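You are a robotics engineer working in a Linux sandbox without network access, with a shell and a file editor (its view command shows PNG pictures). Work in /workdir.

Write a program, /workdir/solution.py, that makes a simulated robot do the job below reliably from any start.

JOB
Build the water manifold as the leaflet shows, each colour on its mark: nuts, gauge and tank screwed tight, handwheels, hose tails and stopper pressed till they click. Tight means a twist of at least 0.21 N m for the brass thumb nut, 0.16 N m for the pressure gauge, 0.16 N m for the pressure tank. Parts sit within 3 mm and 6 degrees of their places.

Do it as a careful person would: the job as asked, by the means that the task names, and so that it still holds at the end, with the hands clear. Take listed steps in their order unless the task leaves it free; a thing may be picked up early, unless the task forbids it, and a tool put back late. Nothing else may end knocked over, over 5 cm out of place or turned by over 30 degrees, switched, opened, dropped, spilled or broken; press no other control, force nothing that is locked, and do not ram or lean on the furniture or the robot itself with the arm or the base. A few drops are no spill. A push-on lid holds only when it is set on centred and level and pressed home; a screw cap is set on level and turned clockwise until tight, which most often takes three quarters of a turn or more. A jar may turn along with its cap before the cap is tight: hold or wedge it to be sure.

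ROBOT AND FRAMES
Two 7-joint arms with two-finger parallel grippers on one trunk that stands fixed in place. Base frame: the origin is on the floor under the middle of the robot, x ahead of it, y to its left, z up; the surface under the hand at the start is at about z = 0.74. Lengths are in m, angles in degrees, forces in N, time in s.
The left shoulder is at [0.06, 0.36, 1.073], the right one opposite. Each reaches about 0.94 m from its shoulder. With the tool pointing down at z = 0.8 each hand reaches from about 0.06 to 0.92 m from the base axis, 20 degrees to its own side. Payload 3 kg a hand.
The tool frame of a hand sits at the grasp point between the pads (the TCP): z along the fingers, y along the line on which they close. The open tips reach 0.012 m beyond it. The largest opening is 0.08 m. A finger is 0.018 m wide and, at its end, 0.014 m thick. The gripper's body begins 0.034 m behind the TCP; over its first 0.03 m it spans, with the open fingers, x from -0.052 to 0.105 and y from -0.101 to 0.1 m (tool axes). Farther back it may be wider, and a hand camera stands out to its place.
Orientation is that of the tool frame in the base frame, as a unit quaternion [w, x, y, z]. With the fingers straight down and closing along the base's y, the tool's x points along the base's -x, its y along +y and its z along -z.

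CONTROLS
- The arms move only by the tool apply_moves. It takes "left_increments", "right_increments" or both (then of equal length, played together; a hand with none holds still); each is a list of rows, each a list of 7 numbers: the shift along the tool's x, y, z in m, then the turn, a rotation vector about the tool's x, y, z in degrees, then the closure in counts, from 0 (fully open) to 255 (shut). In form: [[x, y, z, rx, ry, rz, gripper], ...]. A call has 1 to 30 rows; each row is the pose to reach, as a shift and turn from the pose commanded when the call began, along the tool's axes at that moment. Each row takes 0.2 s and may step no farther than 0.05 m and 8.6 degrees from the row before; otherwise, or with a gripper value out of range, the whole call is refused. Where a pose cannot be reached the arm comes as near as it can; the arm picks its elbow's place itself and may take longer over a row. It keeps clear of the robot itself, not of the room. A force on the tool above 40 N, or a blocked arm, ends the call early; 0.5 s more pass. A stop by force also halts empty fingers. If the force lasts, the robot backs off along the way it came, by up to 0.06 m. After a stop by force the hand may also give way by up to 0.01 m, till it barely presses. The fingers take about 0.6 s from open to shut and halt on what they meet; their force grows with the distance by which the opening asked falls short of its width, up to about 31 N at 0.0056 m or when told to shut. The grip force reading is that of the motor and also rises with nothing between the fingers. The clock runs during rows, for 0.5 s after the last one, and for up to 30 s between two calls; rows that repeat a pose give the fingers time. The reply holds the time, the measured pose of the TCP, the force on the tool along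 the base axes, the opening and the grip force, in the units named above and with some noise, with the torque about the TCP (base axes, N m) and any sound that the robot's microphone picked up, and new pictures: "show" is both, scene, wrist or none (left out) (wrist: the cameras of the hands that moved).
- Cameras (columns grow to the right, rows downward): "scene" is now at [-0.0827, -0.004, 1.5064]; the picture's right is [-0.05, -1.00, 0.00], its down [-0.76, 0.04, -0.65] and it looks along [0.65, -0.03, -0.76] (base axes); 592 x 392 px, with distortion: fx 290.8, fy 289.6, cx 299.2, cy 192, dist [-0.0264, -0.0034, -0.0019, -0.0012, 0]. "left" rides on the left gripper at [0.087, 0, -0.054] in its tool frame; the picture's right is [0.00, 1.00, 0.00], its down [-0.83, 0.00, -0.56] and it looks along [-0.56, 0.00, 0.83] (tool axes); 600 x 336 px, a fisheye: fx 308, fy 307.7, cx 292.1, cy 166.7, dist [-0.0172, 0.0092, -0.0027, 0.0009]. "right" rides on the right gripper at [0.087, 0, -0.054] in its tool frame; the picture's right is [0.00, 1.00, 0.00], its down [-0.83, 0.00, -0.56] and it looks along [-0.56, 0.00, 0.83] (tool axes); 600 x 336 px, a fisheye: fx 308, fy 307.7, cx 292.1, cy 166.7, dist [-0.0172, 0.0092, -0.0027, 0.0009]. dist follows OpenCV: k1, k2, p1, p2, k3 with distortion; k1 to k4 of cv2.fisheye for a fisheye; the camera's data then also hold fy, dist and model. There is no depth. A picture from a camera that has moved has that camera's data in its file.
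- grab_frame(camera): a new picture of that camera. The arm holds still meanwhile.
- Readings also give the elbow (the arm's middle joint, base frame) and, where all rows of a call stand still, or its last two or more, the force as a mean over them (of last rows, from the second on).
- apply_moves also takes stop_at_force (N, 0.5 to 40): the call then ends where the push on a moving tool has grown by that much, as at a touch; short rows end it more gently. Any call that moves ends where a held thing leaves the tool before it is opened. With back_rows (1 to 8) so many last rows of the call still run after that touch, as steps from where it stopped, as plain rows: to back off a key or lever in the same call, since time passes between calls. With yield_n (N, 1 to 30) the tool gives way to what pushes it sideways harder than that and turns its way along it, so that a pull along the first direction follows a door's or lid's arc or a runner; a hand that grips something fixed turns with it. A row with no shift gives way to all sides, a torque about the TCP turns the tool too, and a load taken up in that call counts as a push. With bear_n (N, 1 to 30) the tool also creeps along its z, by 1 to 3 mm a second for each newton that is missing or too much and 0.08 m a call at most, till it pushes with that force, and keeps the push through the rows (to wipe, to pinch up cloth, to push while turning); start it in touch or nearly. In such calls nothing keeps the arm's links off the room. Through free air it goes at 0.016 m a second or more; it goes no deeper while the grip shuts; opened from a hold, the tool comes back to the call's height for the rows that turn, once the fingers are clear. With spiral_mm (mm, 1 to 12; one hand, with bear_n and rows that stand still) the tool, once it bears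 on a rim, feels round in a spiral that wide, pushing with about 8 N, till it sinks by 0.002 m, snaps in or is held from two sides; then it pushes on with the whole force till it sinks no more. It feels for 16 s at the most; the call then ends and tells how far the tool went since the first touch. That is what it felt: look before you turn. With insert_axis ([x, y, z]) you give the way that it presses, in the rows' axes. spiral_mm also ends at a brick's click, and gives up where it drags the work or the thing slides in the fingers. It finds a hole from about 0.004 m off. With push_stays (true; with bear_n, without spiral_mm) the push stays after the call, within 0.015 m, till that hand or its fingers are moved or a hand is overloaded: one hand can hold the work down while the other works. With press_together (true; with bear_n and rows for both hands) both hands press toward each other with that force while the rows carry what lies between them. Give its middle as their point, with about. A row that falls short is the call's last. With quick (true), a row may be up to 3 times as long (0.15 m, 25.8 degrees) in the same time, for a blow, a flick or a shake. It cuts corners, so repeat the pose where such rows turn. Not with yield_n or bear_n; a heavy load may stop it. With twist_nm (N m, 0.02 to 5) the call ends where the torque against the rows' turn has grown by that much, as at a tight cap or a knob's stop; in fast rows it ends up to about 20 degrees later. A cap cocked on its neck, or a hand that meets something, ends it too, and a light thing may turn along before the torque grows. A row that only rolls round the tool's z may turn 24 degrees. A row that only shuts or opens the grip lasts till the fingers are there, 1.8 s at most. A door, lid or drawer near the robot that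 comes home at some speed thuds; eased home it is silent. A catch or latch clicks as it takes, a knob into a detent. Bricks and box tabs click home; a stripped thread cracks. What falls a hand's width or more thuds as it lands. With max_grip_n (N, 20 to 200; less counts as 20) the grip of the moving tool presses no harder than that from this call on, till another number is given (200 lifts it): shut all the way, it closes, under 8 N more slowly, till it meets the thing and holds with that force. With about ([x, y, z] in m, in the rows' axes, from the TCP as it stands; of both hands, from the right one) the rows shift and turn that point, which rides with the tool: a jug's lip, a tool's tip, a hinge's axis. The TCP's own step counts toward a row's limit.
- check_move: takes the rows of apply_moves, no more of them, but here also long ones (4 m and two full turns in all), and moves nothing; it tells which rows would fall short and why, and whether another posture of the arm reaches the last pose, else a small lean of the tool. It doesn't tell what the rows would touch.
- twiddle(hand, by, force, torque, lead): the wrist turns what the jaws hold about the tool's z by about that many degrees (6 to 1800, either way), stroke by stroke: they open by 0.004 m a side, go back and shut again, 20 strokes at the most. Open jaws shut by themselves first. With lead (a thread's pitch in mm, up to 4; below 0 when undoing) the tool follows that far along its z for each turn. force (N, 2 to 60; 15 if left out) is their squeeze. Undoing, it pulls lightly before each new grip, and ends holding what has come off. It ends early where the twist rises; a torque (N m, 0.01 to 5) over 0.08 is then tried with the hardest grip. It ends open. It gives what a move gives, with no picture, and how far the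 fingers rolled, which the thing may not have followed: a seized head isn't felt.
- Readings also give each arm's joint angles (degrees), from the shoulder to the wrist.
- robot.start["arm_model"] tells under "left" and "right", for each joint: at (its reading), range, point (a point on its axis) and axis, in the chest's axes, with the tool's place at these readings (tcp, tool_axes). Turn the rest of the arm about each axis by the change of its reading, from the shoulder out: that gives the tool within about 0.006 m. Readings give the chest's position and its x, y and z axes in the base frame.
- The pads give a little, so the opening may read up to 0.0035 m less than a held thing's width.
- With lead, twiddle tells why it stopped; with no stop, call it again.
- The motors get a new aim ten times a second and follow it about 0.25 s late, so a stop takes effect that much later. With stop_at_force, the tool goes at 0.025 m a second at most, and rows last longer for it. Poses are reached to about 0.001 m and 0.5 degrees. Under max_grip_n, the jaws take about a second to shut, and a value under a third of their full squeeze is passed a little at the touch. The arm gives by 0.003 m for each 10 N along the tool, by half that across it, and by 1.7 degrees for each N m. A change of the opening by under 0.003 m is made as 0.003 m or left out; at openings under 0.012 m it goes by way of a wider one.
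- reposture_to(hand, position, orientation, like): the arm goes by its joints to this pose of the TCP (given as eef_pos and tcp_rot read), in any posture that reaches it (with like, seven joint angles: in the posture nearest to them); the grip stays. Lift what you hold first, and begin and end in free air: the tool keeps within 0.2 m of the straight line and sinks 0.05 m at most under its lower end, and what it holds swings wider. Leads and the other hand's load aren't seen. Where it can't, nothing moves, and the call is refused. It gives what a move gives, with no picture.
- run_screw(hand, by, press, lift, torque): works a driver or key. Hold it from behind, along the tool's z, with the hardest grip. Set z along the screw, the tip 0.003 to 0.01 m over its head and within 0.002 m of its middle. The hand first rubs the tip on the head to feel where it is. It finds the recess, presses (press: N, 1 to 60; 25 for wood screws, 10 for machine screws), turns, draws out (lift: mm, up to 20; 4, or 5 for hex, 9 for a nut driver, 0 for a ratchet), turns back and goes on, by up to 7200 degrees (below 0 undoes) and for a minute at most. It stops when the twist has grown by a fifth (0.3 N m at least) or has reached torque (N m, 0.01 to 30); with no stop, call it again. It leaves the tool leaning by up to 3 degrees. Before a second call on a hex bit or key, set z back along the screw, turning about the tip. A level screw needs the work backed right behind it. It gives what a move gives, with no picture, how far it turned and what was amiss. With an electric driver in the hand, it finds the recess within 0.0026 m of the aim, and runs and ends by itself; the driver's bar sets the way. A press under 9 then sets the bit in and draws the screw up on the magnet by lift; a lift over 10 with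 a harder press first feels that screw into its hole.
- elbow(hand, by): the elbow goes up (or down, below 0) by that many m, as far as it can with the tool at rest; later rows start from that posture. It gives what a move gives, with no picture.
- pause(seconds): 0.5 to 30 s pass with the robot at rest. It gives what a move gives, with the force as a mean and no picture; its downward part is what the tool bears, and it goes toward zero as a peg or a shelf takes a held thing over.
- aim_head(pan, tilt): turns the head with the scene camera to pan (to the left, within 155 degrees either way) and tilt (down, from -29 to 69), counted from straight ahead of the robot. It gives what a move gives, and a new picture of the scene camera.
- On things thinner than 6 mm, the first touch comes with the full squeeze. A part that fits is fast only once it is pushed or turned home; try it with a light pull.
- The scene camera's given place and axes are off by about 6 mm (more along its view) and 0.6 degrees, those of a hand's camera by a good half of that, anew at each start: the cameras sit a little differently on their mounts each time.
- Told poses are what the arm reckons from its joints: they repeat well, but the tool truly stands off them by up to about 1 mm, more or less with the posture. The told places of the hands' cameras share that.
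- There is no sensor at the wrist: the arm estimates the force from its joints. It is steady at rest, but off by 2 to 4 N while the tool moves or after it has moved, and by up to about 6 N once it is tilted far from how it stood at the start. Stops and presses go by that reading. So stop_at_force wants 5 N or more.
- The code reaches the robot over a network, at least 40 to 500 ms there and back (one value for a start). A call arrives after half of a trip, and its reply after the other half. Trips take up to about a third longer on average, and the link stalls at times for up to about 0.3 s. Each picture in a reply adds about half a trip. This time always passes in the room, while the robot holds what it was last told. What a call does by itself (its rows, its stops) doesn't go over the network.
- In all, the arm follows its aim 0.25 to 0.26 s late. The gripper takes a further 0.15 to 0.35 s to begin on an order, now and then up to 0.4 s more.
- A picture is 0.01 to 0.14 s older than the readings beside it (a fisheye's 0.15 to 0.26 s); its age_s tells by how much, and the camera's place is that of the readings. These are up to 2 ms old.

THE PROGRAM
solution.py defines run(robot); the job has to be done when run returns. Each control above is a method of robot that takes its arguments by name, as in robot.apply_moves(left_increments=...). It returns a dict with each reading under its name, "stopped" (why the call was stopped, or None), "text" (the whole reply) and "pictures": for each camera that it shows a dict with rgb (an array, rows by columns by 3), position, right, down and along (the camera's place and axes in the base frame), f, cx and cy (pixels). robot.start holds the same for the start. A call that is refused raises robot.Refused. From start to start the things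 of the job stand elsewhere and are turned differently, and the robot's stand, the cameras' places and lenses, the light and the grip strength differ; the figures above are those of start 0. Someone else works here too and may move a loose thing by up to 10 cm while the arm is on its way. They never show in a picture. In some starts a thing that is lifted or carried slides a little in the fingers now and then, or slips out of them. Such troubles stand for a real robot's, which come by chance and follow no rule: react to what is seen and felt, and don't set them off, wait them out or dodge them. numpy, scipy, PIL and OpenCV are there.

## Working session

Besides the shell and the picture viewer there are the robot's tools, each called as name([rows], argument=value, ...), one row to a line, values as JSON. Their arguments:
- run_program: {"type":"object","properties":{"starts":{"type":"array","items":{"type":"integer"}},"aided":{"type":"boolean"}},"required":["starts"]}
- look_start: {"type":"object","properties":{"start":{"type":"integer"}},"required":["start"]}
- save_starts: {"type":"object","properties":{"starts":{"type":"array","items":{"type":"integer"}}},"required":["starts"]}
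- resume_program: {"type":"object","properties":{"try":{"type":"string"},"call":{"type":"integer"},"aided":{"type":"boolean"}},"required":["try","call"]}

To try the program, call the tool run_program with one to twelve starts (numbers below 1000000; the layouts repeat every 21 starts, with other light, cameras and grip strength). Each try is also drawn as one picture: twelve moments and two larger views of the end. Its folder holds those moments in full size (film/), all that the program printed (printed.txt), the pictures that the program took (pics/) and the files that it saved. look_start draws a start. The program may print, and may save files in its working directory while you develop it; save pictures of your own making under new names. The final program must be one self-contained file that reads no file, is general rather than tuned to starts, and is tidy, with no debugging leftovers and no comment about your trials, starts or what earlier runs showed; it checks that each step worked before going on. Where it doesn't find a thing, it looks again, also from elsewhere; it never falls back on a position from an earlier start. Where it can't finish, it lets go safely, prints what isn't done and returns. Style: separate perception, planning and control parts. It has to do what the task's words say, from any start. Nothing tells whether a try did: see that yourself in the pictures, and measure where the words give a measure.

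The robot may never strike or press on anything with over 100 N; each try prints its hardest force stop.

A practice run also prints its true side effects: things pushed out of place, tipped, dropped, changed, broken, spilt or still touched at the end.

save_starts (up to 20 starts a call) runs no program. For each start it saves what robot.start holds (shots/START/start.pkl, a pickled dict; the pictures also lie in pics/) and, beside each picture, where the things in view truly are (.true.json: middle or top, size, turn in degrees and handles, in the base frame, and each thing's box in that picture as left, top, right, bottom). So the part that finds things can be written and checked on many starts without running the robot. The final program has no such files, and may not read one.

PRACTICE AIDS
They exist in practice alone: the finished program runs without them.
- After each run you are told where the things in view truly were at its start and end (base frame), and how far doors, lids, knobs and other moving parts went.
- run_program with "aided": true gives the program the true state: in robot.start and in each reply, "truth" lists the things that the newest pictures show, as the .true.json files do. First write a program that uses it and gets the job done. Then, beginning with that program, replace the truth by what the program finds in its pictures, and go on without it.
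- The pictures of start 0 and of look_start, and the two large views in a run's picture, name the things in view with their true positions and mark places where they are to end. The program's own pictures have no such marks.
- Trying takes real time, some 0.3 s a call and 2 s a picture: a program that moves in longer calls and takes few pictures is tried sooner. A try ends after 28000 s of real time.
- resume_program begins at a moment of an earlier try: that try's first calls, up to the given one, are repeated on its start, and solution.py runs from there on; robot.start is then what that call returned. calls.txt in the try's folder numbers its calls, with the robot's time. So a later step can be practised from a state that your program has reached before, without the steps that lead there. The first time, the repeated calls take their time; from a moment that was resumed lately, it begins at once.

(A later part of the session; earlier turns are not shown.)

```bash
cd /workdir; wc -l dev/src/*; ls runs | tail -30
```

```text
    18 dev/src/00_head.py
   168 dev/src/10_geometry.py
   244 dev/src/20_shapes.py
   375 dev/src/30_views.py
   335 dev/src/40_scene.py
   486 dev/src/50_planning.py
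   606 dev/src/60_control.py
  2232 total
006_start16
006_start3
006_start4
006_start5
006_start6
006_start7
006_start9
007_start10
007_start13
007_start15
008_start0
009_start0
010_start0
010_start6
011_start0
011_start6
012_start9
013_start1
013_start10
013_start4
014_start1
014_start10
014_start4
015_start1
016_start11
016_start12
016_start14
016_start2
016_start8
016_start9
```

```bash
cd /workdir; cat dev/src/00_head* dev/src/10_geometry* dev/src/20_shapes*
```

```text
"""Builds the water manifold with two arms and their wrist cameras.

The file has five parts: geometry, the shapes of the kit, perception, planning and control.
Lengths are in metres and angles in degrees unless a name says otherwise.
"""
import itertools
from dataclasses import dataclass, replace
from functools import cache, cached_property

import cv2
import numpy as np
from scipy.linalg import block_diag
from scipy.spatial.distance import cdist
from scipy.spatial.transform import Rotation
from scipy.special import expit

MM = 0.001
SIDES = ("left", "right")


# ======================================================================================
# Geometry
# ======================================================================================

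AHEAD, LEFT, UP = np.eye(3)


def norm(vectors):
    return np.linalg.norm(vectors, axis=-1)


def unit(vectors):
    vectors = np.asarray(vectors, float)
    return vectors / (norm(vectors)[..., None] + 1e-12)


def wrap(degrees):
    return (degrees + 180) % 360 - 180


def angle_between(a, b):
    return np.degrees(np.arccos(np.clip(np.dot(unit(a), unit(b)), -1, 1)))


def heading(vector):
    return np.degrees(np.arctan2(vector[..., 1], vector[..., 0]))


def spun(rotation_vector):
    return Rotation.from_rotvec(rotation_vector).as_matrix()


def turn(axis, degrees):
    return spun(unit(axis) * np.radians(degrees))


def swing(a, b):
    """The shortest rotation that takes direction a to direction b."""
    axis = np.cross(a, b)
    if norm(axis) < 1e-9:
        axis = np.cross(a, LEFT if abs(a[1]) < 0.9 else AHEAD)
    return turn(axis, angle_between(a, b))


def axes_from(z, y):
    """Axes with the given z, and a y as near to the given one as can be."""
    z = unit(z)
    x = unit(np.cross(y, z))
    return np.column_stack([x, np.cross(z, x), z])


def tool_axes(spin=0.0, pointing=-UP):
    """Axes of a tool that points down, is spun about the vertical and then swung to `pointing`."""
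    return swing(-UP, pointing) @ turn(UP, spin) @ np.diag([-1.0, 1, -1])


def spin_of(axes):
    return heading(-swing(axes[:, 2], -UP) @ axes[:, 0])


class Pose:
    """A position p and axes R (as columns)."""

    def __init__(self, p=(0, 0, 0), R=np.eye(3)):
        self.p, self.R = np.array(p, float), np.array(R, float)
        self.x, self.y, self.z = self.R.T

    def __matmul__(self, other):
        return Pose(self.p + self.R @ other.p, self.R @ other.R)

    def inverse(self):
        return Pose(-self.p @ self.R, self.R.T)

    def apply(self, points):
        return np.asarray(points) @ self.R.T + self.p

    def local(self, points):
        return (np.asarray(points) - self.p) @ self.R

    def shifted(self, vector):
        return Pose(self.p + vector, self.R)

    def turned(self, rotation, about=None):
        about = self.p if about is None else about
        return Pose(about + rotation @ (self.p - about), rotation @ self.R)

    def backed(self, distance):
        return self.shifted(-distance * self.z)

    def is_near(self, other, distance, degrees):
        return norm(self.p - other.p) < distance and np.trace(self.R.T @ other.R) > 1 + 2 * np.cos(np.radians(degrees))


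def flat_pose(position, yaw):
    return Pose(position, turn(UP, yaw))


class Chain:
    """Kinematics of one arm, from the model that the robot gives."""

    MARGINS = np.radians([(5, -5), (5, -5), (5, -5), (23, 5), (12, -12), (6, -6), (16, -16)])

    def __init__(self, model, chest):
        self.rest = np.radians(model["at"])
        self.range = np.radians(model["range"])
        self.limits = self.range + self.MARGINS
        self.points = chest.apply(model["point"])
        self.axes = unit(np.array(model["axis"]) @ chest.R.T)
        self.tool = chest @ Pose(model["tcp"], np.transpose(model["tool_axes"]))
        self.shoulder = self.points[0]

    def forward(self, joints):
        """Tool position, tool axes, joint axes and joint points for rows of joint angles (rad)."""
        R, t = np.tile(np.eye(3), (len(joints), 1, 1)), np.zeros((len(joints), 3))
        axes, points = [], []
        for axis, point, change in zip(self.axes, self.points, (joints - self.rest).T):
            axes.append(R @ axis)
            points.append(R @ point + t)
            Q = spun(axes[-1] * change[:, None])
            R, t = Q @ R, np.einsum("nij,nj->ni", Q, t - points[-1]) + points[-1]
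        return R @ self.tool.p + t, R @ self.tool.R, np.stack(axes, 1), np.stack(points, 1)

    def solve(self, poses):
        """Elbow-up joint angles for each pose, and whether they lie safely within the limits."""
        goal_p, goal_R = np.array([pose.p for pose in poses]), np.array([pose.R for pose in poses])
        joints, free = np.tile(self.rest, (len(poses), 1)), [0, 1, 3, 4, 5]
        joints[:, 2] = 0
        joints[:, 0] = self.axes[0, 2] * np.radians(heading(goal_p - 0.2 * goal_R[..., 2] - self.shoulder))
        for _ in range(14):
            p, R, axes, points = self.forward(joints)
            miss = np.hstack([goal_p - p, 0.2 * (goal_R[..., 2] - R[..., 2])])
            J = np.concatenate([np.cross(axes, p[:, None] - points), 0.2 * np.cross(axes, R[:, None, :, 2])], 2)[:, free]
            step = np.linalg.solve(J @ J.transpose(0, 2, 1) + 2e-4 * np.eye(5), J @ miss[..., None])[..., 0]
            joints[:, free] += step / np.maximum(1, 2 * np.abs(step).max(1, keepdims=True))
        roll = np.arctan2((np.cross(R[..., 0], goal_R[..., 0]) * axes[:, 6]).sum(1), (R[..., 0] * goal_R[..., 0]).sum(1))
        middle = self.limits[6].mean()
        joints[:, 6] = middle + np.radians(wrap(np.degrees(joints[:, 6] + roll - middle)))
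        inside = (joints > self.limits[:, 0]) & (joints < self.limits[:, 1])
        return joints, inside.all(1) & (norm(miss) < 3 * MM)

    def track(self, joints, poses):
        """The joint angles along the poses as the arm takes them, which is with the least motion of its joints."""
        path = []
        for pose in poses:
            for _ in range(3):
                p, R, axes, points = (value[0] for value in self.forward(joints[None]))
                J = np.hstack([np.cross(axes, p - points), axes]).T
                miss = np.r_[pose.p - p, Rotation.from_matrix(pose.R @ R.T).as_rotvec()]
                joints = joints + J.T @ np.linalg.solve(J @ J.T + 1e-5 * np.eye(6), miss)
            path.append(joints)

    def spin_change(self, joints, start, goal):
        """The tool's spin from its present pose to a goal, the way round that the wrist's range allows."""
        senses = np.array([self.axes[0, 2], -np.sign(self.axes[6] @ self.tool.z)])
        rough = np.degrees(senses @ (self.solve([goal])[0][0] - joints)[[0, 6]] + self.axes[0, 2] * -joints[2])
        return rough + wrap(spin_of(goal.R) - spin_of(start.R) - rough)

    def roll_range(self, joints):
        """How far the wrist can still roll the tool about its z: backwards (negative) and forwards."""
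        return np.sort(np.degrees(self.limits[6] - joints[6]) * np.sign(self.axes[6] @ self.tool.z))

    def deflection(self, joints, offsets):
        """How far small offsets of the joints carry the tool from its told pose."""
        _, _, axes, points = self.forward(joints[None])
        return Pose(offsets @ np.cross(points[0], axes[0]), spun(offsets @ axes[0]))


# ======================================================================================
# Shapes of the kit, the bench and the hand (tables in mm)
# ======================================================================================

RED, BLUE, BRASS, BLACK, PALE, GREY, WOOD, BENCH, HOLE = range(9)


@dataclass
class Solid:
    """A convex piece of one colour: the points that span it, and points all over its surface."""
    colour: int
    corners: np.ndarray
    skin: np.ndarray

    @cached_property
    def bounds(self):
        return self.corners.min(0), self.corners.max(0)


def circle(radius, height, count):
    angles = np.arange(count) * 2 * np.pi / count
    return np.column_stack([radius * np.cos(angles), radius * np.sin(angles), np.full(count, height)])


def lathe(colour, *profile, at=(0, 0)):
    """A turned piece from (height, radius) pairs."""
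    edge = np.array([(profile[0][0], 0), *profile, (profile[-1][0], 0)], float)
    stations = np.vstack([np.linspace(a, b, int(norm(b - a) / 4) + 1, endpoint=False) for a, b in zip(edge, edge[1:])])
    skin = np.vstack([circle(radius, height, int(1.6 * radius) + 1) for height, radius in stations])
    corners = np.vstack([circle(radius, height, 32) for height, radius in profile])
    return Solid(colour, (corners + [*at, 0]) * MM, (skin + [*at, 0]) * MM)


def cuboid(colour, *spans, spacing=5):
    grid = np.array(list(itertools.product(*(np.linspace(a, b, int((b - a) / spacing) + 2) for a, b in spans))))
    outside = ((grid == grid.min(0)) | (grid == grid.max(0))).any(1)
    return Solid(colour, np.array(list(itertools.product(*spans))) * MM, grid[outside] * MM)


@dataclass(eq=False)
class Kind:
    """One sort of part. Its z runs along its axis, from the foot that goes on or into the block."""
    name: str
    solids: list
    count: int = 1
    rests: tuple = (0,)        # the tilts at which it rests on a level top
    leans: tuple = ()          # tilts at which it may lean on something
    grips: tuple = ()          # (height of the TCP, width, angles between the hand and the axis)
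    flat_ends: bool = False    # whether the fingers can take it by its ends
    touch: float = 0.0         # height of its foot over the block where it can first meet something
    entered: float = 0.0       # height of its foot once it is on or in, before it is pressed or screwed
    seated: float = 0.0        # height of its foot in the end
    clicks: bool = False
    turns: float = 0.0
    torque: float = 0.0

    @cached_property
    def skin(self):
        return np.vstack([solid.skin for solid in self.solids])

    @cached_property
    def length(self):
        return self.skin[:, 2].max()

    @cached_property
    def middle(self):
        return (self.skin.min(0) + self.skin.max(0)) / 2

    @cached_property
    def radius(self):
        return norm(self.skin - self.middle).max()

    @cached_property
    def colours(self):
        return sorted({solid.colour for solid in self.solids})

    @property
    def is_tippy(self):
        """Whether it has to be screwed in some way before it stands firm."""
        return self.turns > 0 and self.entered < 0

    @property
    def pitch(self):
        return (self.entered - self.seated) / self.turns

    @cached_property
    def installed(self):
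        """What shows of it above the block."""
        solids = [solid for solid in self.solids if solid.bounds[1][2] > 1 * MM - self.seated]
        return replace(self, solids=solids)


@dataclass(eq=False)
class Body:
    kind: Kind
    pose: Pose
    views: tuple = ()          # the views that show it in this pose
    doubtful: bool = False     # whether they could as well show something else

    @property
    def centre(self):
        return self.pose.apply(self.kind.middle)

    @property
    def tilt(self):
        return angle_between(self.pose.z, UP)

    @cached_property
    def skin(self):
        return self.pose.apply(self.kind.skin)


ALONG, ACROSS, REVERSED = (0, 25, 45), (90, 70, 110, 130), (180, 155)


def cartridge(name, colour):
    return Kind(f"{name} cartridge", [
        lathe(BRASS, (0, 10.5), (0.8, 11.3), (24, 11.3)), lathe(colour, (24, 14.9), (31.5, 14.9)),
        lathe(BRASS, (31.5, 5.7), (51, 5.7)), lathe(BRASS, (51, 4), (60.5, 4))],
        count=2, rests=(0, 81), leans=(60, 100), grips=((45, 11.4, ALONG), (12, 22.6, ACROSS)), flat_ends=True,
        entered=-24 * MM, seated=-24 * MM)


def hose_tail(name, colour, count):
    return Kind(f"{name} hose tail", [
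        lathe(colour, (0, 4.5), (1.5, 5.8), (24.3, 5.8)), lathe(colour, (24.3, 10.2), (37.8, 10.2)),
        lathe(colour, (37.8, 4.7), (62, 4.7)), *(lathe(colour, (foot, 5.9), (foot + 7, 4.8)) for foot in (41, 48, 55))],
        count=count, rests=(0, 90, 180), leans=(70, 110), flat_ends=True,
        grips=((51, 11.5, ALONG), (12, 11.6, ACROSS + REVERSED), (25, 20.4, ACROSS), (34, 20.4, ACROSS)),
        entered=-22.7 * MM, seated=-24 * MM, clicks=True)


def handwheel(name, colour):
    return Kind(f"{name} handwheel", [
        lathe(colour, (0, 15), (3, 16.4), (12, 16.4), (14.5, 14.9)), lathe(PALE, (14.5, 6.55), (15, 6.55))],
        count=2, rests=(0, 180), leans=(35, 90, 145), grips=((13, 33.4, ALONG), (7, 33.4, (135,)), (1.5, 33.4, REVERSED)),
        touch=37 * MM, entered=29.3 * MM, seated=28 * MM, clicks=True)


THREAD = lathe(BRASS, (0, 4.7), (1, 5.7), (12, 5.7))
CARTRIDGES = {RED: cartridge("red", RED), BLUE: cartridge("blue", BLUE)}
HANDWHEELS = {RED: handwheel("red", RED), BLUE: handwheel("blue", BLUE)}
STOPPER = Kind("blanking stopper", [lathe(BLACK, (0, 4.3), (2, 5.8), (24.3, 5.8)), lathe(BLACK, (24.3, 10.3), (37.7, 10.3))],
               rests=(0, 79, 180), leans=(100,), flat_ends=True,
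               grips=((38, 20.6, ALONG), (11, 11.6, ACROSS + REVERSED), (31, 20.6, ACROSS)),
               entered=-22.7 * MM, seated=-24 * MM, clicks=True)
TAILS = {RED: hose_tail("red", RED, 1), BLUE: hose_tail("blue", BLUE, 2), BLACK: STOPPER}
NUT = Kind("thumb nut", [lathe(BLACK, (0, 3), (0.1, 3)), lathe(BRASS, (0.1, 7), (6.2, 7)),
                         lathe(BRASS, (6.2, 14.85), (15.3, 14.85)), lathe(BLACK, (15.3, 3), (15.4, 3))],
           count=2, rests=(0, 180), leans=(35, 90, 145), grips=((15, 28.6, ALONG), (9, 28.6, (135,)), (2, 28.6, REVERSED)),
           touch=30 * MM, entered=19.3 * MM, seated=13 * MM, turns=6.0, torque=0.21)
GAUGE = Kind("pressure gauge", [THREAD, lathe(BRASS, (12, 8.4), (31.4, 8.4)), lathe(BLACK, (31.4, 20.6), (49.5, 20.6)),
                                lathe(PALE, (49.5, 19.2), (50, 19.2))],
             rests=(0, 65, 90, 180), flat_ends=True,
             grips=((47, 41.2, ALONG), (19, 16.8, ACROSS), (15, 16.8, ACROSS + REVERSED)),
             entered=-7.5 * MM, seated=-12 * MM, turns=3.0, torque=0.16)
TANK = Kind("pressure tank", [
    THREAD, lathe(BRASS, (12, 9), (32, 9)), lathe(BLACK, (101, 3.8), (111.6, 3.8)),
    lathe(BRASS, (32, 11), (36, 19), (40, 23.6), (44, 25.1), (89, 25.1), (93, 23.6), (97, 19), (101, 11))],
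    rests=(0, 90), leans=(75,), grips=((85, 50.2, ALONG), (55, 50.2, ACROSS)),
    entered=-7.5 * MM, seated=-12 * MM, turns=3.0, torque=0.16)
ROUND_PARTS = [*CARTRIDGES.values(), *TAILS.values(), *HANDWHEELS.values(), NUT, GAUGE, TANK]

PORT_XS, END_X, VALVE_ROW, TAIL_ROW = (-78, -26, 26, 78), 134, -30, 30
VALVE_MARKS, TAIL_MARKS = (BLUE, BLUE, RED, RED), (BLUE, BLUE, RED, BLACK)
PLATE = Kind("keeper plate", [cuboid(GREY, (-149, 149), (-16, 16), (0, 5)),
                              *(lathe(HOLE, (5, 8), (5.1, 8), at=(x, 0)) for x in PORT_XS),
                              *(lathe(HOLE, (5, 4), (5.1, 4), at=(x, 0)) for x in (-END_X, END_X))],
             touch=37 * MM, entered=8 * MM, seated=8 * MM)


def mark(colour, radius, x, y):
    return lathe(colour, (0, radius), (0.1, radius), at=(x, y))


# The block's origin lies on its top, amid the coloured marks.
MARKS = Kind("marks", [*(mark(colour, 17.5, x, VALVE_ROW) for x, colour in zip(PORT_XS, VALVE_MARKS)),
                       *(mark(colour, 13, x, TAIL_ROW) for x, colour in zip(PORT_XS, TAIL_MARKS)),
                       *(mark(BRASS, 10.4, x, TAIL_ROW) for x in (-END_X, END_X))])
BLOCK = Kind("block", [
    cuboid(WOOD, (-173, 173), (-72, 68), (-50, -38)), cuboid(PALE, (-158, 158), (-60, 56), (-38, 0)),
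    cuboid(BLUE, (-184, -158), (-7, 7), (-27, -13)), cuboid(RED, (158, 184), (-7, 7), (-27, -13)), *MARKS.solids,
    *(lathe(BRASS, (0, 7), (8, 7), at=(x, VALVE_ROW)) for x in (-END_X, END_X)),
    *(lathe(GREY, (8, 3), (30, 3), at=(x, VALVE_ROW)) for x in (-END_X, END_X))])
BLOCK_HEIGHT, BOARD_HEIGHT, BENCH_HEIGHT = 50 * MM, 9 * MM, 0.74

# The board's origin lies amid its top; it carries ring holders and two cradles for the plate.
BOARD = Kind("board", [cuboid(WOOD, (-420, 420), (-165, 165), (-0.1, 0), spacing=1000)])
BOARD_RIM = Kind("rim", [*(cuboid(WOOD, (-420, 420), (y, y), (-9, 0)) for y in (-165, 165)),
                         *(cuboid(WOOD, (x, x), (-165, 165), (-9, 0)) for x in (-420, 420))])
HOLDERS = Kind("holders", [
    *(lathe(WOOD, (0, radius), (height, radius), at=(side * x, y)) for side in (-1, 1) for x, y, radius, height in (
        (250, -125, 12, 12), (325, -125, 12, 12), (250, 20, 17.5, 8), (325, 20, 17.5, 8), (270, 115, 18, 12))),
    *(cuboid(WOOD, (x - 5, x + 5), (-137, -93), (0, 10)) for x in (-104, 104))])

# The leaflet's origin lies amid its lower edge, with y up the sheet.
LEAFLET = Kind("leaflet", [cuboid(GREY, (-210, 210), (0, 300), (-1, 0))])
LEAFLET_SLOPE = 62


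@dataclass(eq=False)
class Slot:
    """The place of a part on the block."""
    kind: Kind
    x: float
    y: float

    def pose(self, block, height):
        return block @ Pose([self.x * MM, self.y * MM, height])

    def __str__(self):
        return f"{self.kind.name} at {self.x:+} mm along the block"


# The parts in the order that the leaflet gives.
SLOTS = [*(Slot(CARTRIDGES[colour], x, VALVE_ROW) for x, colour in zip(PORT_XS, VALVE_MARKS)),
         Slot(PLATE, 0, VALVE_ROW), Slot(NUT, -END_X, VALVE_ROW), Slot(NUT, END_X, VALVE_ROW),
         *(Slot(TAILS[colour], x, TAIL_ROW) for x, colour in zip(PORT_XS, TAIL_MARKS)),
         *(Slot(HANDWHEELS[colour], x, VALVE_ROW) for x, colour in zip(PORT_XS, VALVE_MARKS)),
         Slot(GAUGE, -END_X, TAIL_ROW), Slot(TANK, END_X, TAIL_ROW)]


def hand_boxes(gap):
    """The hand as boxes in the tool frame: the fingers, then palm, housing, camera, stalk and wrist."""
    h = gap / 2 / MM
    finger = [((-9, 9), (h, h + 14), (-34, 12)), ((-10, 10), (h, h + 19), (-34, -6)), ((-11, 11), (h, h + 26), (-34, -16))]
    mirrored = [(x, (-y[1], -y[0]), z) for x, y, z in finger]
    body = [((-18, 18), (-101, 101), (-60, -34)), ((-23, 23), (-102, 102), (-100, -60)), ((-27, 27), (-70, 70), (-100, -40)),
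            ((-53, -25), (-20, 20), (-82, -38)), ((70, 118), (-20, 20), (-85, -41)), ((25, 75), (-12, 12), (-100, -60)),
            ((-60, 60), (-60, 60), (-290, -100))]
    return np.array(finger + mirrored + body) * MM


FINGER_BOXES, FINGER_REACH, WIDEST_OPENING = 6, 12 * MM, 80 * MM

# The edges of a pad that the hand's camera sees, as pairs of ends; y counts from the pad's face.
PAD_EDGES = np.array([((8.13, 4, 10.14), (8.13, 8.5, 10.14)), ((8.13, 10.07, 7.1), (8.13, 10.07, -2.7)),
                      ((5.1, 8.37, -5.75), (-5.1, 8.37, -5.75)), ((-8.13, 8.5, -5.75), (-8.13, 4, -5.75))]) * MM


def box_corners(boxes):
    return boxes[:, [0, 1, 2], np.array(list(itertools.product((0, 1), repeat=3)))]
```

```bash
cd /workdir; cat dev/src/30_views*
```

```text
# ======================================================================================
# Perception: pictures, colours and the fitting of shapes
# ======================================================================================

USUAL_WHITE = np.array([200.0, 190, 175])


def sample(image, pixels):
    """The image at (column, row) positions, given in an array of rows and columns; zero outside it."""
    return cv2.remap(image, pixels.astype(np.float32), None, cv2.INTER_LINEAR)


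def fill(canvas, pixels, value):
    hull = cv2.convexHull(np.clip(pixels * 16, -1e6, 1e6).astype(np.int32))
    cv2.fillConvexPoly(canvas, hull, value, shift=4)


def chroma(rgb):
    """Redness and yellowness, which hardly change with light and shade."""
    return -np.diff(np.log(rgb + 4.0), axis=-1)


def haze(image):
    small = cv2.resize(image, None, fx=1 / 8, fy=1 / 8, interpolation=cv2.INTER_AREA)
    return cv2.resize(cv2.GaussianBlur(small, (0, 0), 3), image.shape[::-1])


def colour_odds(rgb, white):
    """For each colour, from -1 (surely not) to 1 (surely), given how the camera shows the block's top."""
    smooth = cv2.GaussianBlur(rgb, (0, 0), 0.6)
    redness, yellowness = np.moveaxis(chroma(smooth) - chroma(white), -1, 0).astype(np.float32)
    light = smooth[..., 0] / np.float32(white[0])
    red = expit((redness - 0.48 - 0.2 * np.maximum(yellowness - 0.2, 0)) / 0.04)
    blue = expit((-0.27 - yellowness - 0.5 * redness) / 0.04)
    brass = expit((yellowness - 0.7) / 0.05) * (1 - red)
    grey = expit((0.2 - yellowness - 0.5 * redness) / 0.03) * (1 - blue)
    brown = np.clip(1 - red - blue - brass - grey, 1e-4, 1)
    ground = haze(brown * light) / haze(brown)
    dark = expit((np.minimum(0.45, 0.8 * ground) - light) / 0.03)
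    sooty = expit((0.5 - light / ground) / 0.04) * expit((0.36 - redness) / 0.03)
    black = np.maximum(grey * dark + brown * sooty, expit((0.36 - light / ground) / 0.03) * brass)
    black *= 1 - cv2.dilate(blue, np.ones((5, 5)))
    bright = expit((light / ground - 1.03) / 0.03)
    brass = np.maximum(brass, bright * expit((yellowness - 0.26 - 2.8 * redness) / 0.04) * expit((yellowness - 0.1) / 0.03))
    brass = np.maximum(brass, bright * cv2.morphologyEx(brass, cv2.MORPH_CLOSE, np.ones((9, 9))))
    fringe = cv2.dilate(brass * (1 - black), np.ones((5, 5))) * cv2.dilate(np.maximum(grey * (1 - dark), blue), np.ones((5, 5)))
    brass = np.maximum(brass, fringe * brown)
    wood = expit((0.14 + 1.3 * redness - yellowness) / 0.025)
    chances = [red, blue, brass, black, grey * (1 - dark), grey, brown * wood, brown * (1 - wood), 1 - grey]
    return 2 * np.stack(chances, -1) - 1


class View:
    """A picture of a wrist camera, with the state of its arm."""

    def __init__(self, picture, side, joints, tool, gap):
        self.rgb, self.side, self.joints, self.told_tool, self.gap = picture["rgb"], side, joints, tool, gap
        self.focal, self.middle = np.array([picture["f"], picture["fy"]]), np.array([picture["cx"], picture["cy"]])
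        self.distortion = np.r_[picture["dist"][::-1], 1]
        self.told = Pose(picture["position"], axes_from(picture["along"], picture["down"]))
        self.pose, self.tool, self.white = self.told, tool, USUAL_WHITE

    def calibrate(self, calibration):
        deflection = calibration.deflection(self.joints)
        self.pose, self.tool = deflection @ self.told @ calibration.mount, deflection @ self.told_tool @ calibration.fingers
        if self.white is not calibration.white:
            self.white = calibration.white
            self.__dict__.pop("odds", None)
        return self

    def project(self, points):
        local = self.pose.local(points)
        off_axis = norm(local[..., :2])[..., None] + 1e-12
        angle = np.minimum(np.arctan2(off_axis, local[..., 2:]), 1.6)
        return self.middle + self.focal * angle * np.polyval(self.distortion, angle ** 2) * local[..., :2] / off_axis

    @cached_property
    def open(self):
        """1 where the picture shows the scene, 0 at its rim and on the fingers."""
        rows, columns = np.indices(self.rgb.shape[:2])
        mask = (np.hypot(columns - self.middle[0], rows - self.middle[1]) < 1.02 * self.focal[0]).astype(np.uint8)
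        for corners in box_corners(hand_boxes(self.gap)[:FINGER_BOXES]):
            fill(mask, self.project(self.tool.apply(corners)), 0)
        return cv2.erode(mask, np.ones((7, 7), np.uint8), borderValue=0).astype(np.float32)

    @cached_property
    def odds(self):
        return colour_odds(self.shades, self.white) * self.open[..., None]

    @cached_property
    def shades(self):
        return self.rgb.astype(np.float32)

    def shows(self, points):
        return sample(self.open, self.project(np.reshape(points, (1, -1, 3))))[0] > 0.5

    def steepness(self, point):
        return angle_between(self.pose.p - point, UP)


class Lens:
    """An ideal camera at `eye` that is aimed at `target`; its picture is in metres at the target."""

    def __init__(self, eye, target):
        self.eye, self.distance = eye, norm(target - eye)
        self.pose = Pose(eye, swing(UP, target - eye))

    def project(self, points):
        local = self.pose.local(points)
        return self.distance * local[..., :2] / np.maximum(local[..., 2:], 0.05 * self.distance)

    def back_to_front(self, body):
        eye = body.pose.local(self.eye)
        level = [abs(np.clip(eye[2], solid.bounds[0][2], solid.bounds[1][2]) - eye[2]) for solid in body.kind.solids]
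        return [body.kind.solids[i] for i in np.argsort(level, kind="stable")[::-1]]

    def neighbours(self, bodies, radius):
        """The solids of other bodies near the target in the picture, each with its body and its picture."""
        for body in bodies:
            depth = self.pose.local(body.centre)[2]
            if depth > 2 * body.kind.radius and norm(self.project(body.centre)) > radius + 2 * body.kind.radius * self.distance / depth:
                continue
            for solid in body.kind.solids:
                points = body.pose.apply(solid.corners if len(solid.corners) > 8 or depth > 2 * body.kind.radius else solid.skin)
                points = points[unit(points - self.eye) @ self.pose.z > 0.2]
                if len(points) > 2:
                    yield body, solid, self.project(points)

    def may_hide(self, body, solid, points):
        """Whether the solid lies nearer to the eye than each of the points."""
        eye, points = body.pose.local(self.eye), body.pose.local(points)
        nearest = np.clip(points, *solid.bounds)
        return ((points - nearest) * (eye - nearest)).sum(-1) < 0


def hull_of(flat):
    """Indices of the convex hull of flat points, and the outward normal of the edge after each."""
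    ring = cv2.convexHull((flat / MM).astype(np.float32), returnPoints=False)[:, 0]
    edges = unit(flat[np.roll(ring, -1)] - flat[ring])
    return ring, edges[:, ::-1] * [1, -1]


def outside_by(flat, points):
    """How far each point lies outside the convex hull of the flat points (negative inside)."""
    ring, normals = hull_of(flat)
    return (points @ normals.T - (flat[ring] * normals).sum(1)).max(1)


def outline(body, eye, others=(), spacing=1.5 * MM):
    """Points on the body's visible colour borders, their tangents, the colour within and the body's own colour beyond, or -1."""
    lens = Lens(eye, body.centre)
    spacing = max(spacing, body.kind.radius / 60)
    solids = lens.back_to_front(body)
    corners = [body.pose.apply(solid.corners) for solid in solids]
    flats = [lens.project(points) for points in corners]
    found = []
    for i, solid in enumerate(solids):
        ring, normals = hull_of(flats[i])
        start, step = corners[i][ring], corners[i][np.roll(ring, -1)] - corners[i][ring]
        lengths = norm(step) * norm(np.cross(unit(step), unit(start - eye))) + 1e-9
        along = np.arange(spacing / 2, lengths.sum(), spacing)
        edge = np.searchsorted(np.cumsum(lengths), along)
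        points = start[edge] + step[edge] * (1 - (np.cumsum(lengths)[edge] - along) / lengths[edge])[:, None]
        flat, beyond = lens.project(points), np.full(len(points), -1)
        for behind, solid_behind in zip(flats[:i], solids):
            beyond[outside_by(behind, flat + 0.5 * MM * normals[edge]) < 0] = solid_behind.colour
        keep = beyond != solid.colour
        for screen in flats[i + 1:]:
            keep &= outside_by(screen, flat) > 0.5 * MM
        found.append((points[keep], unit(step[edge])[keep], np.full(keep.sum(), solid.colour), beyond[keep]))
    columns = [np.concatenate(column) for column in zip(*found)]
    points, flat, keep = columns[0], lens.project(columns[0]), np.ones(len(columns[0]), bool)
    for other, solid, screen in lens.neighbours(others, body.kind.radius):
        if (behind := lens.may_hide(other, solid, points)).any():
            keep &= ~behind | (outside_by(screen, flat) > 0.5 * MM)
    return [column[keep] for column in columns]


@dataclass
class Borders:
    """How far a view shows a border off each point of an outline (in pixels), and how sure that is.

    `slopes` tells how each point moves towards its border as the body shifts and turns about its centre.
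    """
    slopes: np.ndarray
    offsets: np.ndarray
    weights: np.ndarray

    @staticmethod
    def joined(many):
        return Borders(*(np.concatenate(column) for column in zip(*((b.slopes, b.offsets, b.weights) for b in many))))

    def step(self, scale, stiffness, moved):
        """The change that best meets the borders, against a spring that is already stretched by `moved`."""
        step, spring = np.zeros(len(moved)), stiffness.T @ stiffness
        for _ in range(5):
            trust = self.weights / (1 + ((self.offsets - self.slopes @ step) / scale) ** 2)
            step = np.linalg.solve(self.slopes.T @ (trust[:, None] * self.slopes) + spring,
                                   self.slopes.T @ (trust * self.offsets) - spring @ moved)
        return step

    def judge(self, body, step):
        tolerance = 0.75 + 0.4 * MM * norm(self.slopes[:, :3])
        misses = np.where(self.weights > 0.3, np.minimum(np.abs(self.offsets - self.slopes @ step) / tolerance, 1), 1)
        met = int((misses < 1).sum())
        return Fit(body, met / max(len(misses), 1), met, misses.mean() if met else 1.0)


class Scan:
    """Lines across an outline in a view; they reach so many pixels to each side, from within to without."""

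    SPAN = 6   # half pixels on either side of a step that are compared

    def __init__(self, view, points, tangents, reach):
        pixels = view.project(points)
        normals = unit(view.project(points + 0.1 * MM * tangents) - pixels)[:, ::-1] * [1, -1]
        steps = np.arange(-2 * reach - self.SPAN, 2 * reach + self.SPAN + 1) / 2
        self.lines, self.index = pixels[:, None] + steps[:, None] * normals[:, None], np.arange(self.SPAN, len(steps) - self.SPAN)
        self.steps, self.each = steps[self.index], np.arange(len(points))
        moves = [view.project(points + 0.1 * MM * direction) - pixels for direction in np.eye(3)]
        self.slopes = (np.stack(moves, 1) * normals[:, None]).sum(2) / (0.1 * MM)

    def fall(self, profiles, span=SPAN):
        """By how much the profiles along the lines fall at each step."""
        return sum(profiles[:, self.index - k] - profiles[:, self.index + k] for k in range(1, span + 1)) / span

    def peaks(self, merit):
        """The best step of each line, its offset in pixels, and whether the merit truly peaks there."""
        best = np.clip(merit.argmax(1), 1, len(self.index) - 2)
        before, peak, after = (merit[self.each, best + k] for k in (-1, 0, 1))
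        offsets = self.steps[best] + 0.25 * np.clip((after - before) / np.maximum(2 * peak - before - after, 1e-6), -1, 1)
        return best, offsets, peak >= np.maximum(before, after)


def find_borders(view, body, reach, others=()):
    """Looks up to `reach` pixels to each side of the outline: by colour, and over a short reach by sharpness."""
    points, tangents, within, beyond = outline(body, view.pose.p, others)
    if not len(points):
        return Borders(np.zeros((0, 6)), np.zeros(0), np.zeros(0))
    scan = Scan(view, points, tangents, reach)
    shades, odds = sample(view.shades, scan.lines), sample(view.odds, scan.lines)
    contrast = np.maximum(scan.fall(odds[scan.each, :, within]), -scan.fall(odds[scan.each, :, beyond]) * (beyond[:, None] >= 0)) / 2
    if body.kind is PLATE:   # it may lie over things of its own grey
        contrast = np.maximum(contrast, np.minimum(2 * np.abs(scan.fall(np.log(shades.mean(2) + 20))), 0.5))
    merit = contrast * (1 - 0.3 * (scan.steps / reach) ** 2) if reach > 2 else norm(scan.fall(shades, 2))
    best, offsets, peaked = scan.peaks(merit)
    weights = np.clip(2.5 * contrast[scan.each, best] - 0.25, 0, 1) * peaked
    shown = sample(view.open, scan.lines[:, [scan.SPAN - 2, scan.lines.shape[1] // 2, 1 - scan.SPAN]]).min(1) > 0.9
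    return Borders(np.hstack([scan.slopes, np.cross(points - body.centre, scan.slopes)])[shown], offsets[shown], weights[shown])


@dataclass
class Fit:
    body: Body
    agreement: float   # the share of the outline that lies on a border in the pictures
    support: int       # the number of outline points that do
    error: float       # how far the outline lies off them, from 0 to 1


SWELL = 0.4   # pixels by which glare and blur may widen a whole outline
FREE = (0.02, 0.02, 0.02, 30, 30, 30)
FLAT = (0.05, 0.05, 1e-5, 0.005, 0.005, 30)
RESTING = (0.02, 0.02, 0.1 * MM, 0.005, 0.005, 20)
AT_HEIGHT = (0.02, 0.02, 0.1 * MM, 5, 5, 20)
UNROLLED = (0.02, 0.02, 0.02, 0.005, 30, 30)
TOUCH_UP = (2 * MM, 2 * MM, 0.1 * MM, 0.2, 0.2, 2)
NUDGED = (3 * MM, 3 * MM, 0.5 * MM, 0.005, 0.005, 0.5)
IN_HAND = (0.7 * MM, 1 * MM, 0.7 * MM, 0.5, 1, 0.5)
SLID_IN_HAND = (2 * MM, 1 * MM, 2 * MM, 5, 8, 2)
IN_SLOT = (0.2 * MM, 0.2 * MM, 5 * MM, 0.1, 0.1, 0.1)


def springs(leeway):
    return 1 / np.r_[leeway[:3], np.radians(leeway[3:])]


def fit_pose(body, views, reaches=(6, 4, 3, 2, 2), leeway=FREE, axes=np.eye(3), others=()):
    """Moves the body until its outline meets the views; `leeway` limits shifts and turns along `axes`."""
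    stiffness = block_diag(springs(leeway)[:, None] * np.kron(np.eye(2), axes.T), 1 / SWELL)
    start, moved = body, np.zeros(6)
    for reach in reaches:
        borders = Borders.joined([find_borders(view, body, reach, others) for view in views])
        borders.slopes = np.column_stack([borders.slopes, np.ones(len(borders.slopes))])
        step = borders.step(0.4 * reach, stiffness, np.r_[moved, 0])
        moved += step[:6]
        body = Body(body.kind, start.pose.turned(spun(moved[3:]), start.centre).shifted(moved[:3]), tuple(views))
    return borders.judge(body, step)


class Chip:
    """An undistorted cut-out of a view round a point, without what other bodies hide or account for."""

    def __init__(self, view, centre, radius, others, cell=1.5 * MM, hiding=True):
        self.lens, self.cell, self.half = Lens(view.pose.p, centre), cell, int(radius / cell)
        span = np.arange(-self.half, self.half + 1) * cell
        self.points = self.lens.pose.apply(np.stack([*np.meshgrid(span, span), np.full((len(span),) * 2, self.lens.distance)], -1))
        self.odds = np.ascontiguousarray(np.moveaxis(sample(view.odds, view.project(self.points)), -1, 0))
        masks = np.zeros((len(self.odds) + 1, *self.odds.shape[1:]), np.uint8)
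        for body, solid, flat in self.lens.neighbours(others, 1.5 * radius):
            accounted = range(HOLE) if body.kind is LEAFLET else {solid.colour, BLACK, PALE, GREY}
            for channel in [-1] if hiding and self.lens.may_hide(body, solid, centre) else accounted:
                fill(masks[channel], self.half + flat / cell, 1)
        masks = np.array([cv2.dilate(mask, np.ones((3, 3), np.uint8)) for mask in masks]) > 0
        self.odds[masks[-1] | masks[:-1] & (self.odds > 0)] = 0

    def project(self, points):
        return self.half + self.lens.project(points) / self.cell

    def paint(self, body):
        """The body's colours in this picture, without their blurred borders."""
        canvas = np.full(self.odds.shape[1:], 255, np.uint8)
        for solid in self.lens.back_to_front(body):
            fill(canvas, self.project(body.pose.apply(solid.corners)), solid.colour)
        cross = cv2.getStructuringElement(cv2.MORPH_CROSS, (3, 3))
        canvas[cv2.morphologyEx(canvas, cv2.MORPH_GRADIENT, cross) > 0] = 255
        return canvas

    def evidence(self, body):
        """The colour odds summed over the body's picture, the area of it that shows and its whole area, in square mm."""
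        canvas = self.paint(body)
        rows, columns = np.nonzero(canvas != 255)
        odds = self.odds[canvas[rows, columns], rows, columns]
        return (self.cell / MM) ** 2 * np.array([odds.sum(), np.count_nonzero(odds), len(odds)])

    def evidence_when_shifted(self, body, shifts):
        """The same sum, with the body shifted in the picture by each of `shifts`."""
        canvas = self.paint(body)
        left, top, width, height = cv2.boundingRect((canvas != 255).astype(np.uint8))
        cut = canvas[top:top + height, left:left + width]
        response = sum(cv2.matchTemplate(self.odds[colour], (cut == colour).astype(np.float32), cv2.TM_CCORR)
                       for colour in body.kind.colours)
        return (self.cell / MM) ** 2 * sample(response, shifts + [left, top])

    def blobs(self):
        """The area, colour and middle of each patch in a part's colour."""
        for colour in (RED, BLUE, BRASS, BLACK, PALE):
            mask = cv2.morphologyEx((self.odds[colour] > 0.3).astype(np.uint8), cv2.MORPH_OPEN, np.ones((3, 3), np.uint8))
            _, labels, stats, _ = cv2.connectedComponentsWithStats(mask)
            for label, area in enumerate(stats[1:, 4] * (self.cell / MM) ** 2, 1):
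                yield area, colour, self.points[labels == label].mean(0)


class FloorPlan:
    """The colour odds on a level plane, from the views that look most steeply on each spot."""

    def __init__(self, views, height, middle, half_size, cell=3 * MM):
        self.cell = cell
        self.corner = np.r_[np.subtract(middle[:2], half_size), height]
        rows, columns = np.indices((2 * np.array(half_size)[::-1] / cell).astype(int))
        self.points = self.corner + np.stack([columns, rows, 0 * rows], -1) * cell
        total, weight = 0, 1e-9
        for view in views:
            pixels = view.project(self.points)
            steep = (unit(view.pose.p - self.points)[..., 2:] ** 10).astype(np.float32)
            total = total + steep * sample(view.odds, pixels)
            weight = weight + steep * sample(view.open, pixels)[..., None]
        self.odds = (total / weight).astype(np.float32)

    def match(self, patches, yaws):
        """Where a flat pattern of (colour, weight, corners) fits best: its pose, and its mean odds."""
        best = (-np.inf, None)
        for yaw in yaws:
            turned = [(corners @ turn(UP, yaw).T)[:, :2] / self.cell for _, _, corners in patches]
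            low, high = np.floor(np.vstack(turned).min(0)), np.ceil(np.vstack(turned).max(0))
            templates = {colour: np.zeros((high - low + 1).astype(int)[::-1], np.float32) for colour, _, _ in patches}
            for (colour, weight, _), flat in zip(patches, turned):
                fill(templates[colour], flat - low, weight)
            response = sum(cv2.matchTemplate(np.ascontiguousarray(self.odds[..., colour]), template, cv2.TM_CCORR)
                           for colour, template in templates.items())
            _, peak, _, place = cv2.minMaxLoc(response / sum(np.abs(t).sum() for t in templates.values()))
            if peak > best[0]:
                best = (peak, flat_pose(self.corner + np.r_[place - low, 0] * self.cell, yaw))
        return best[1], best[0]
```

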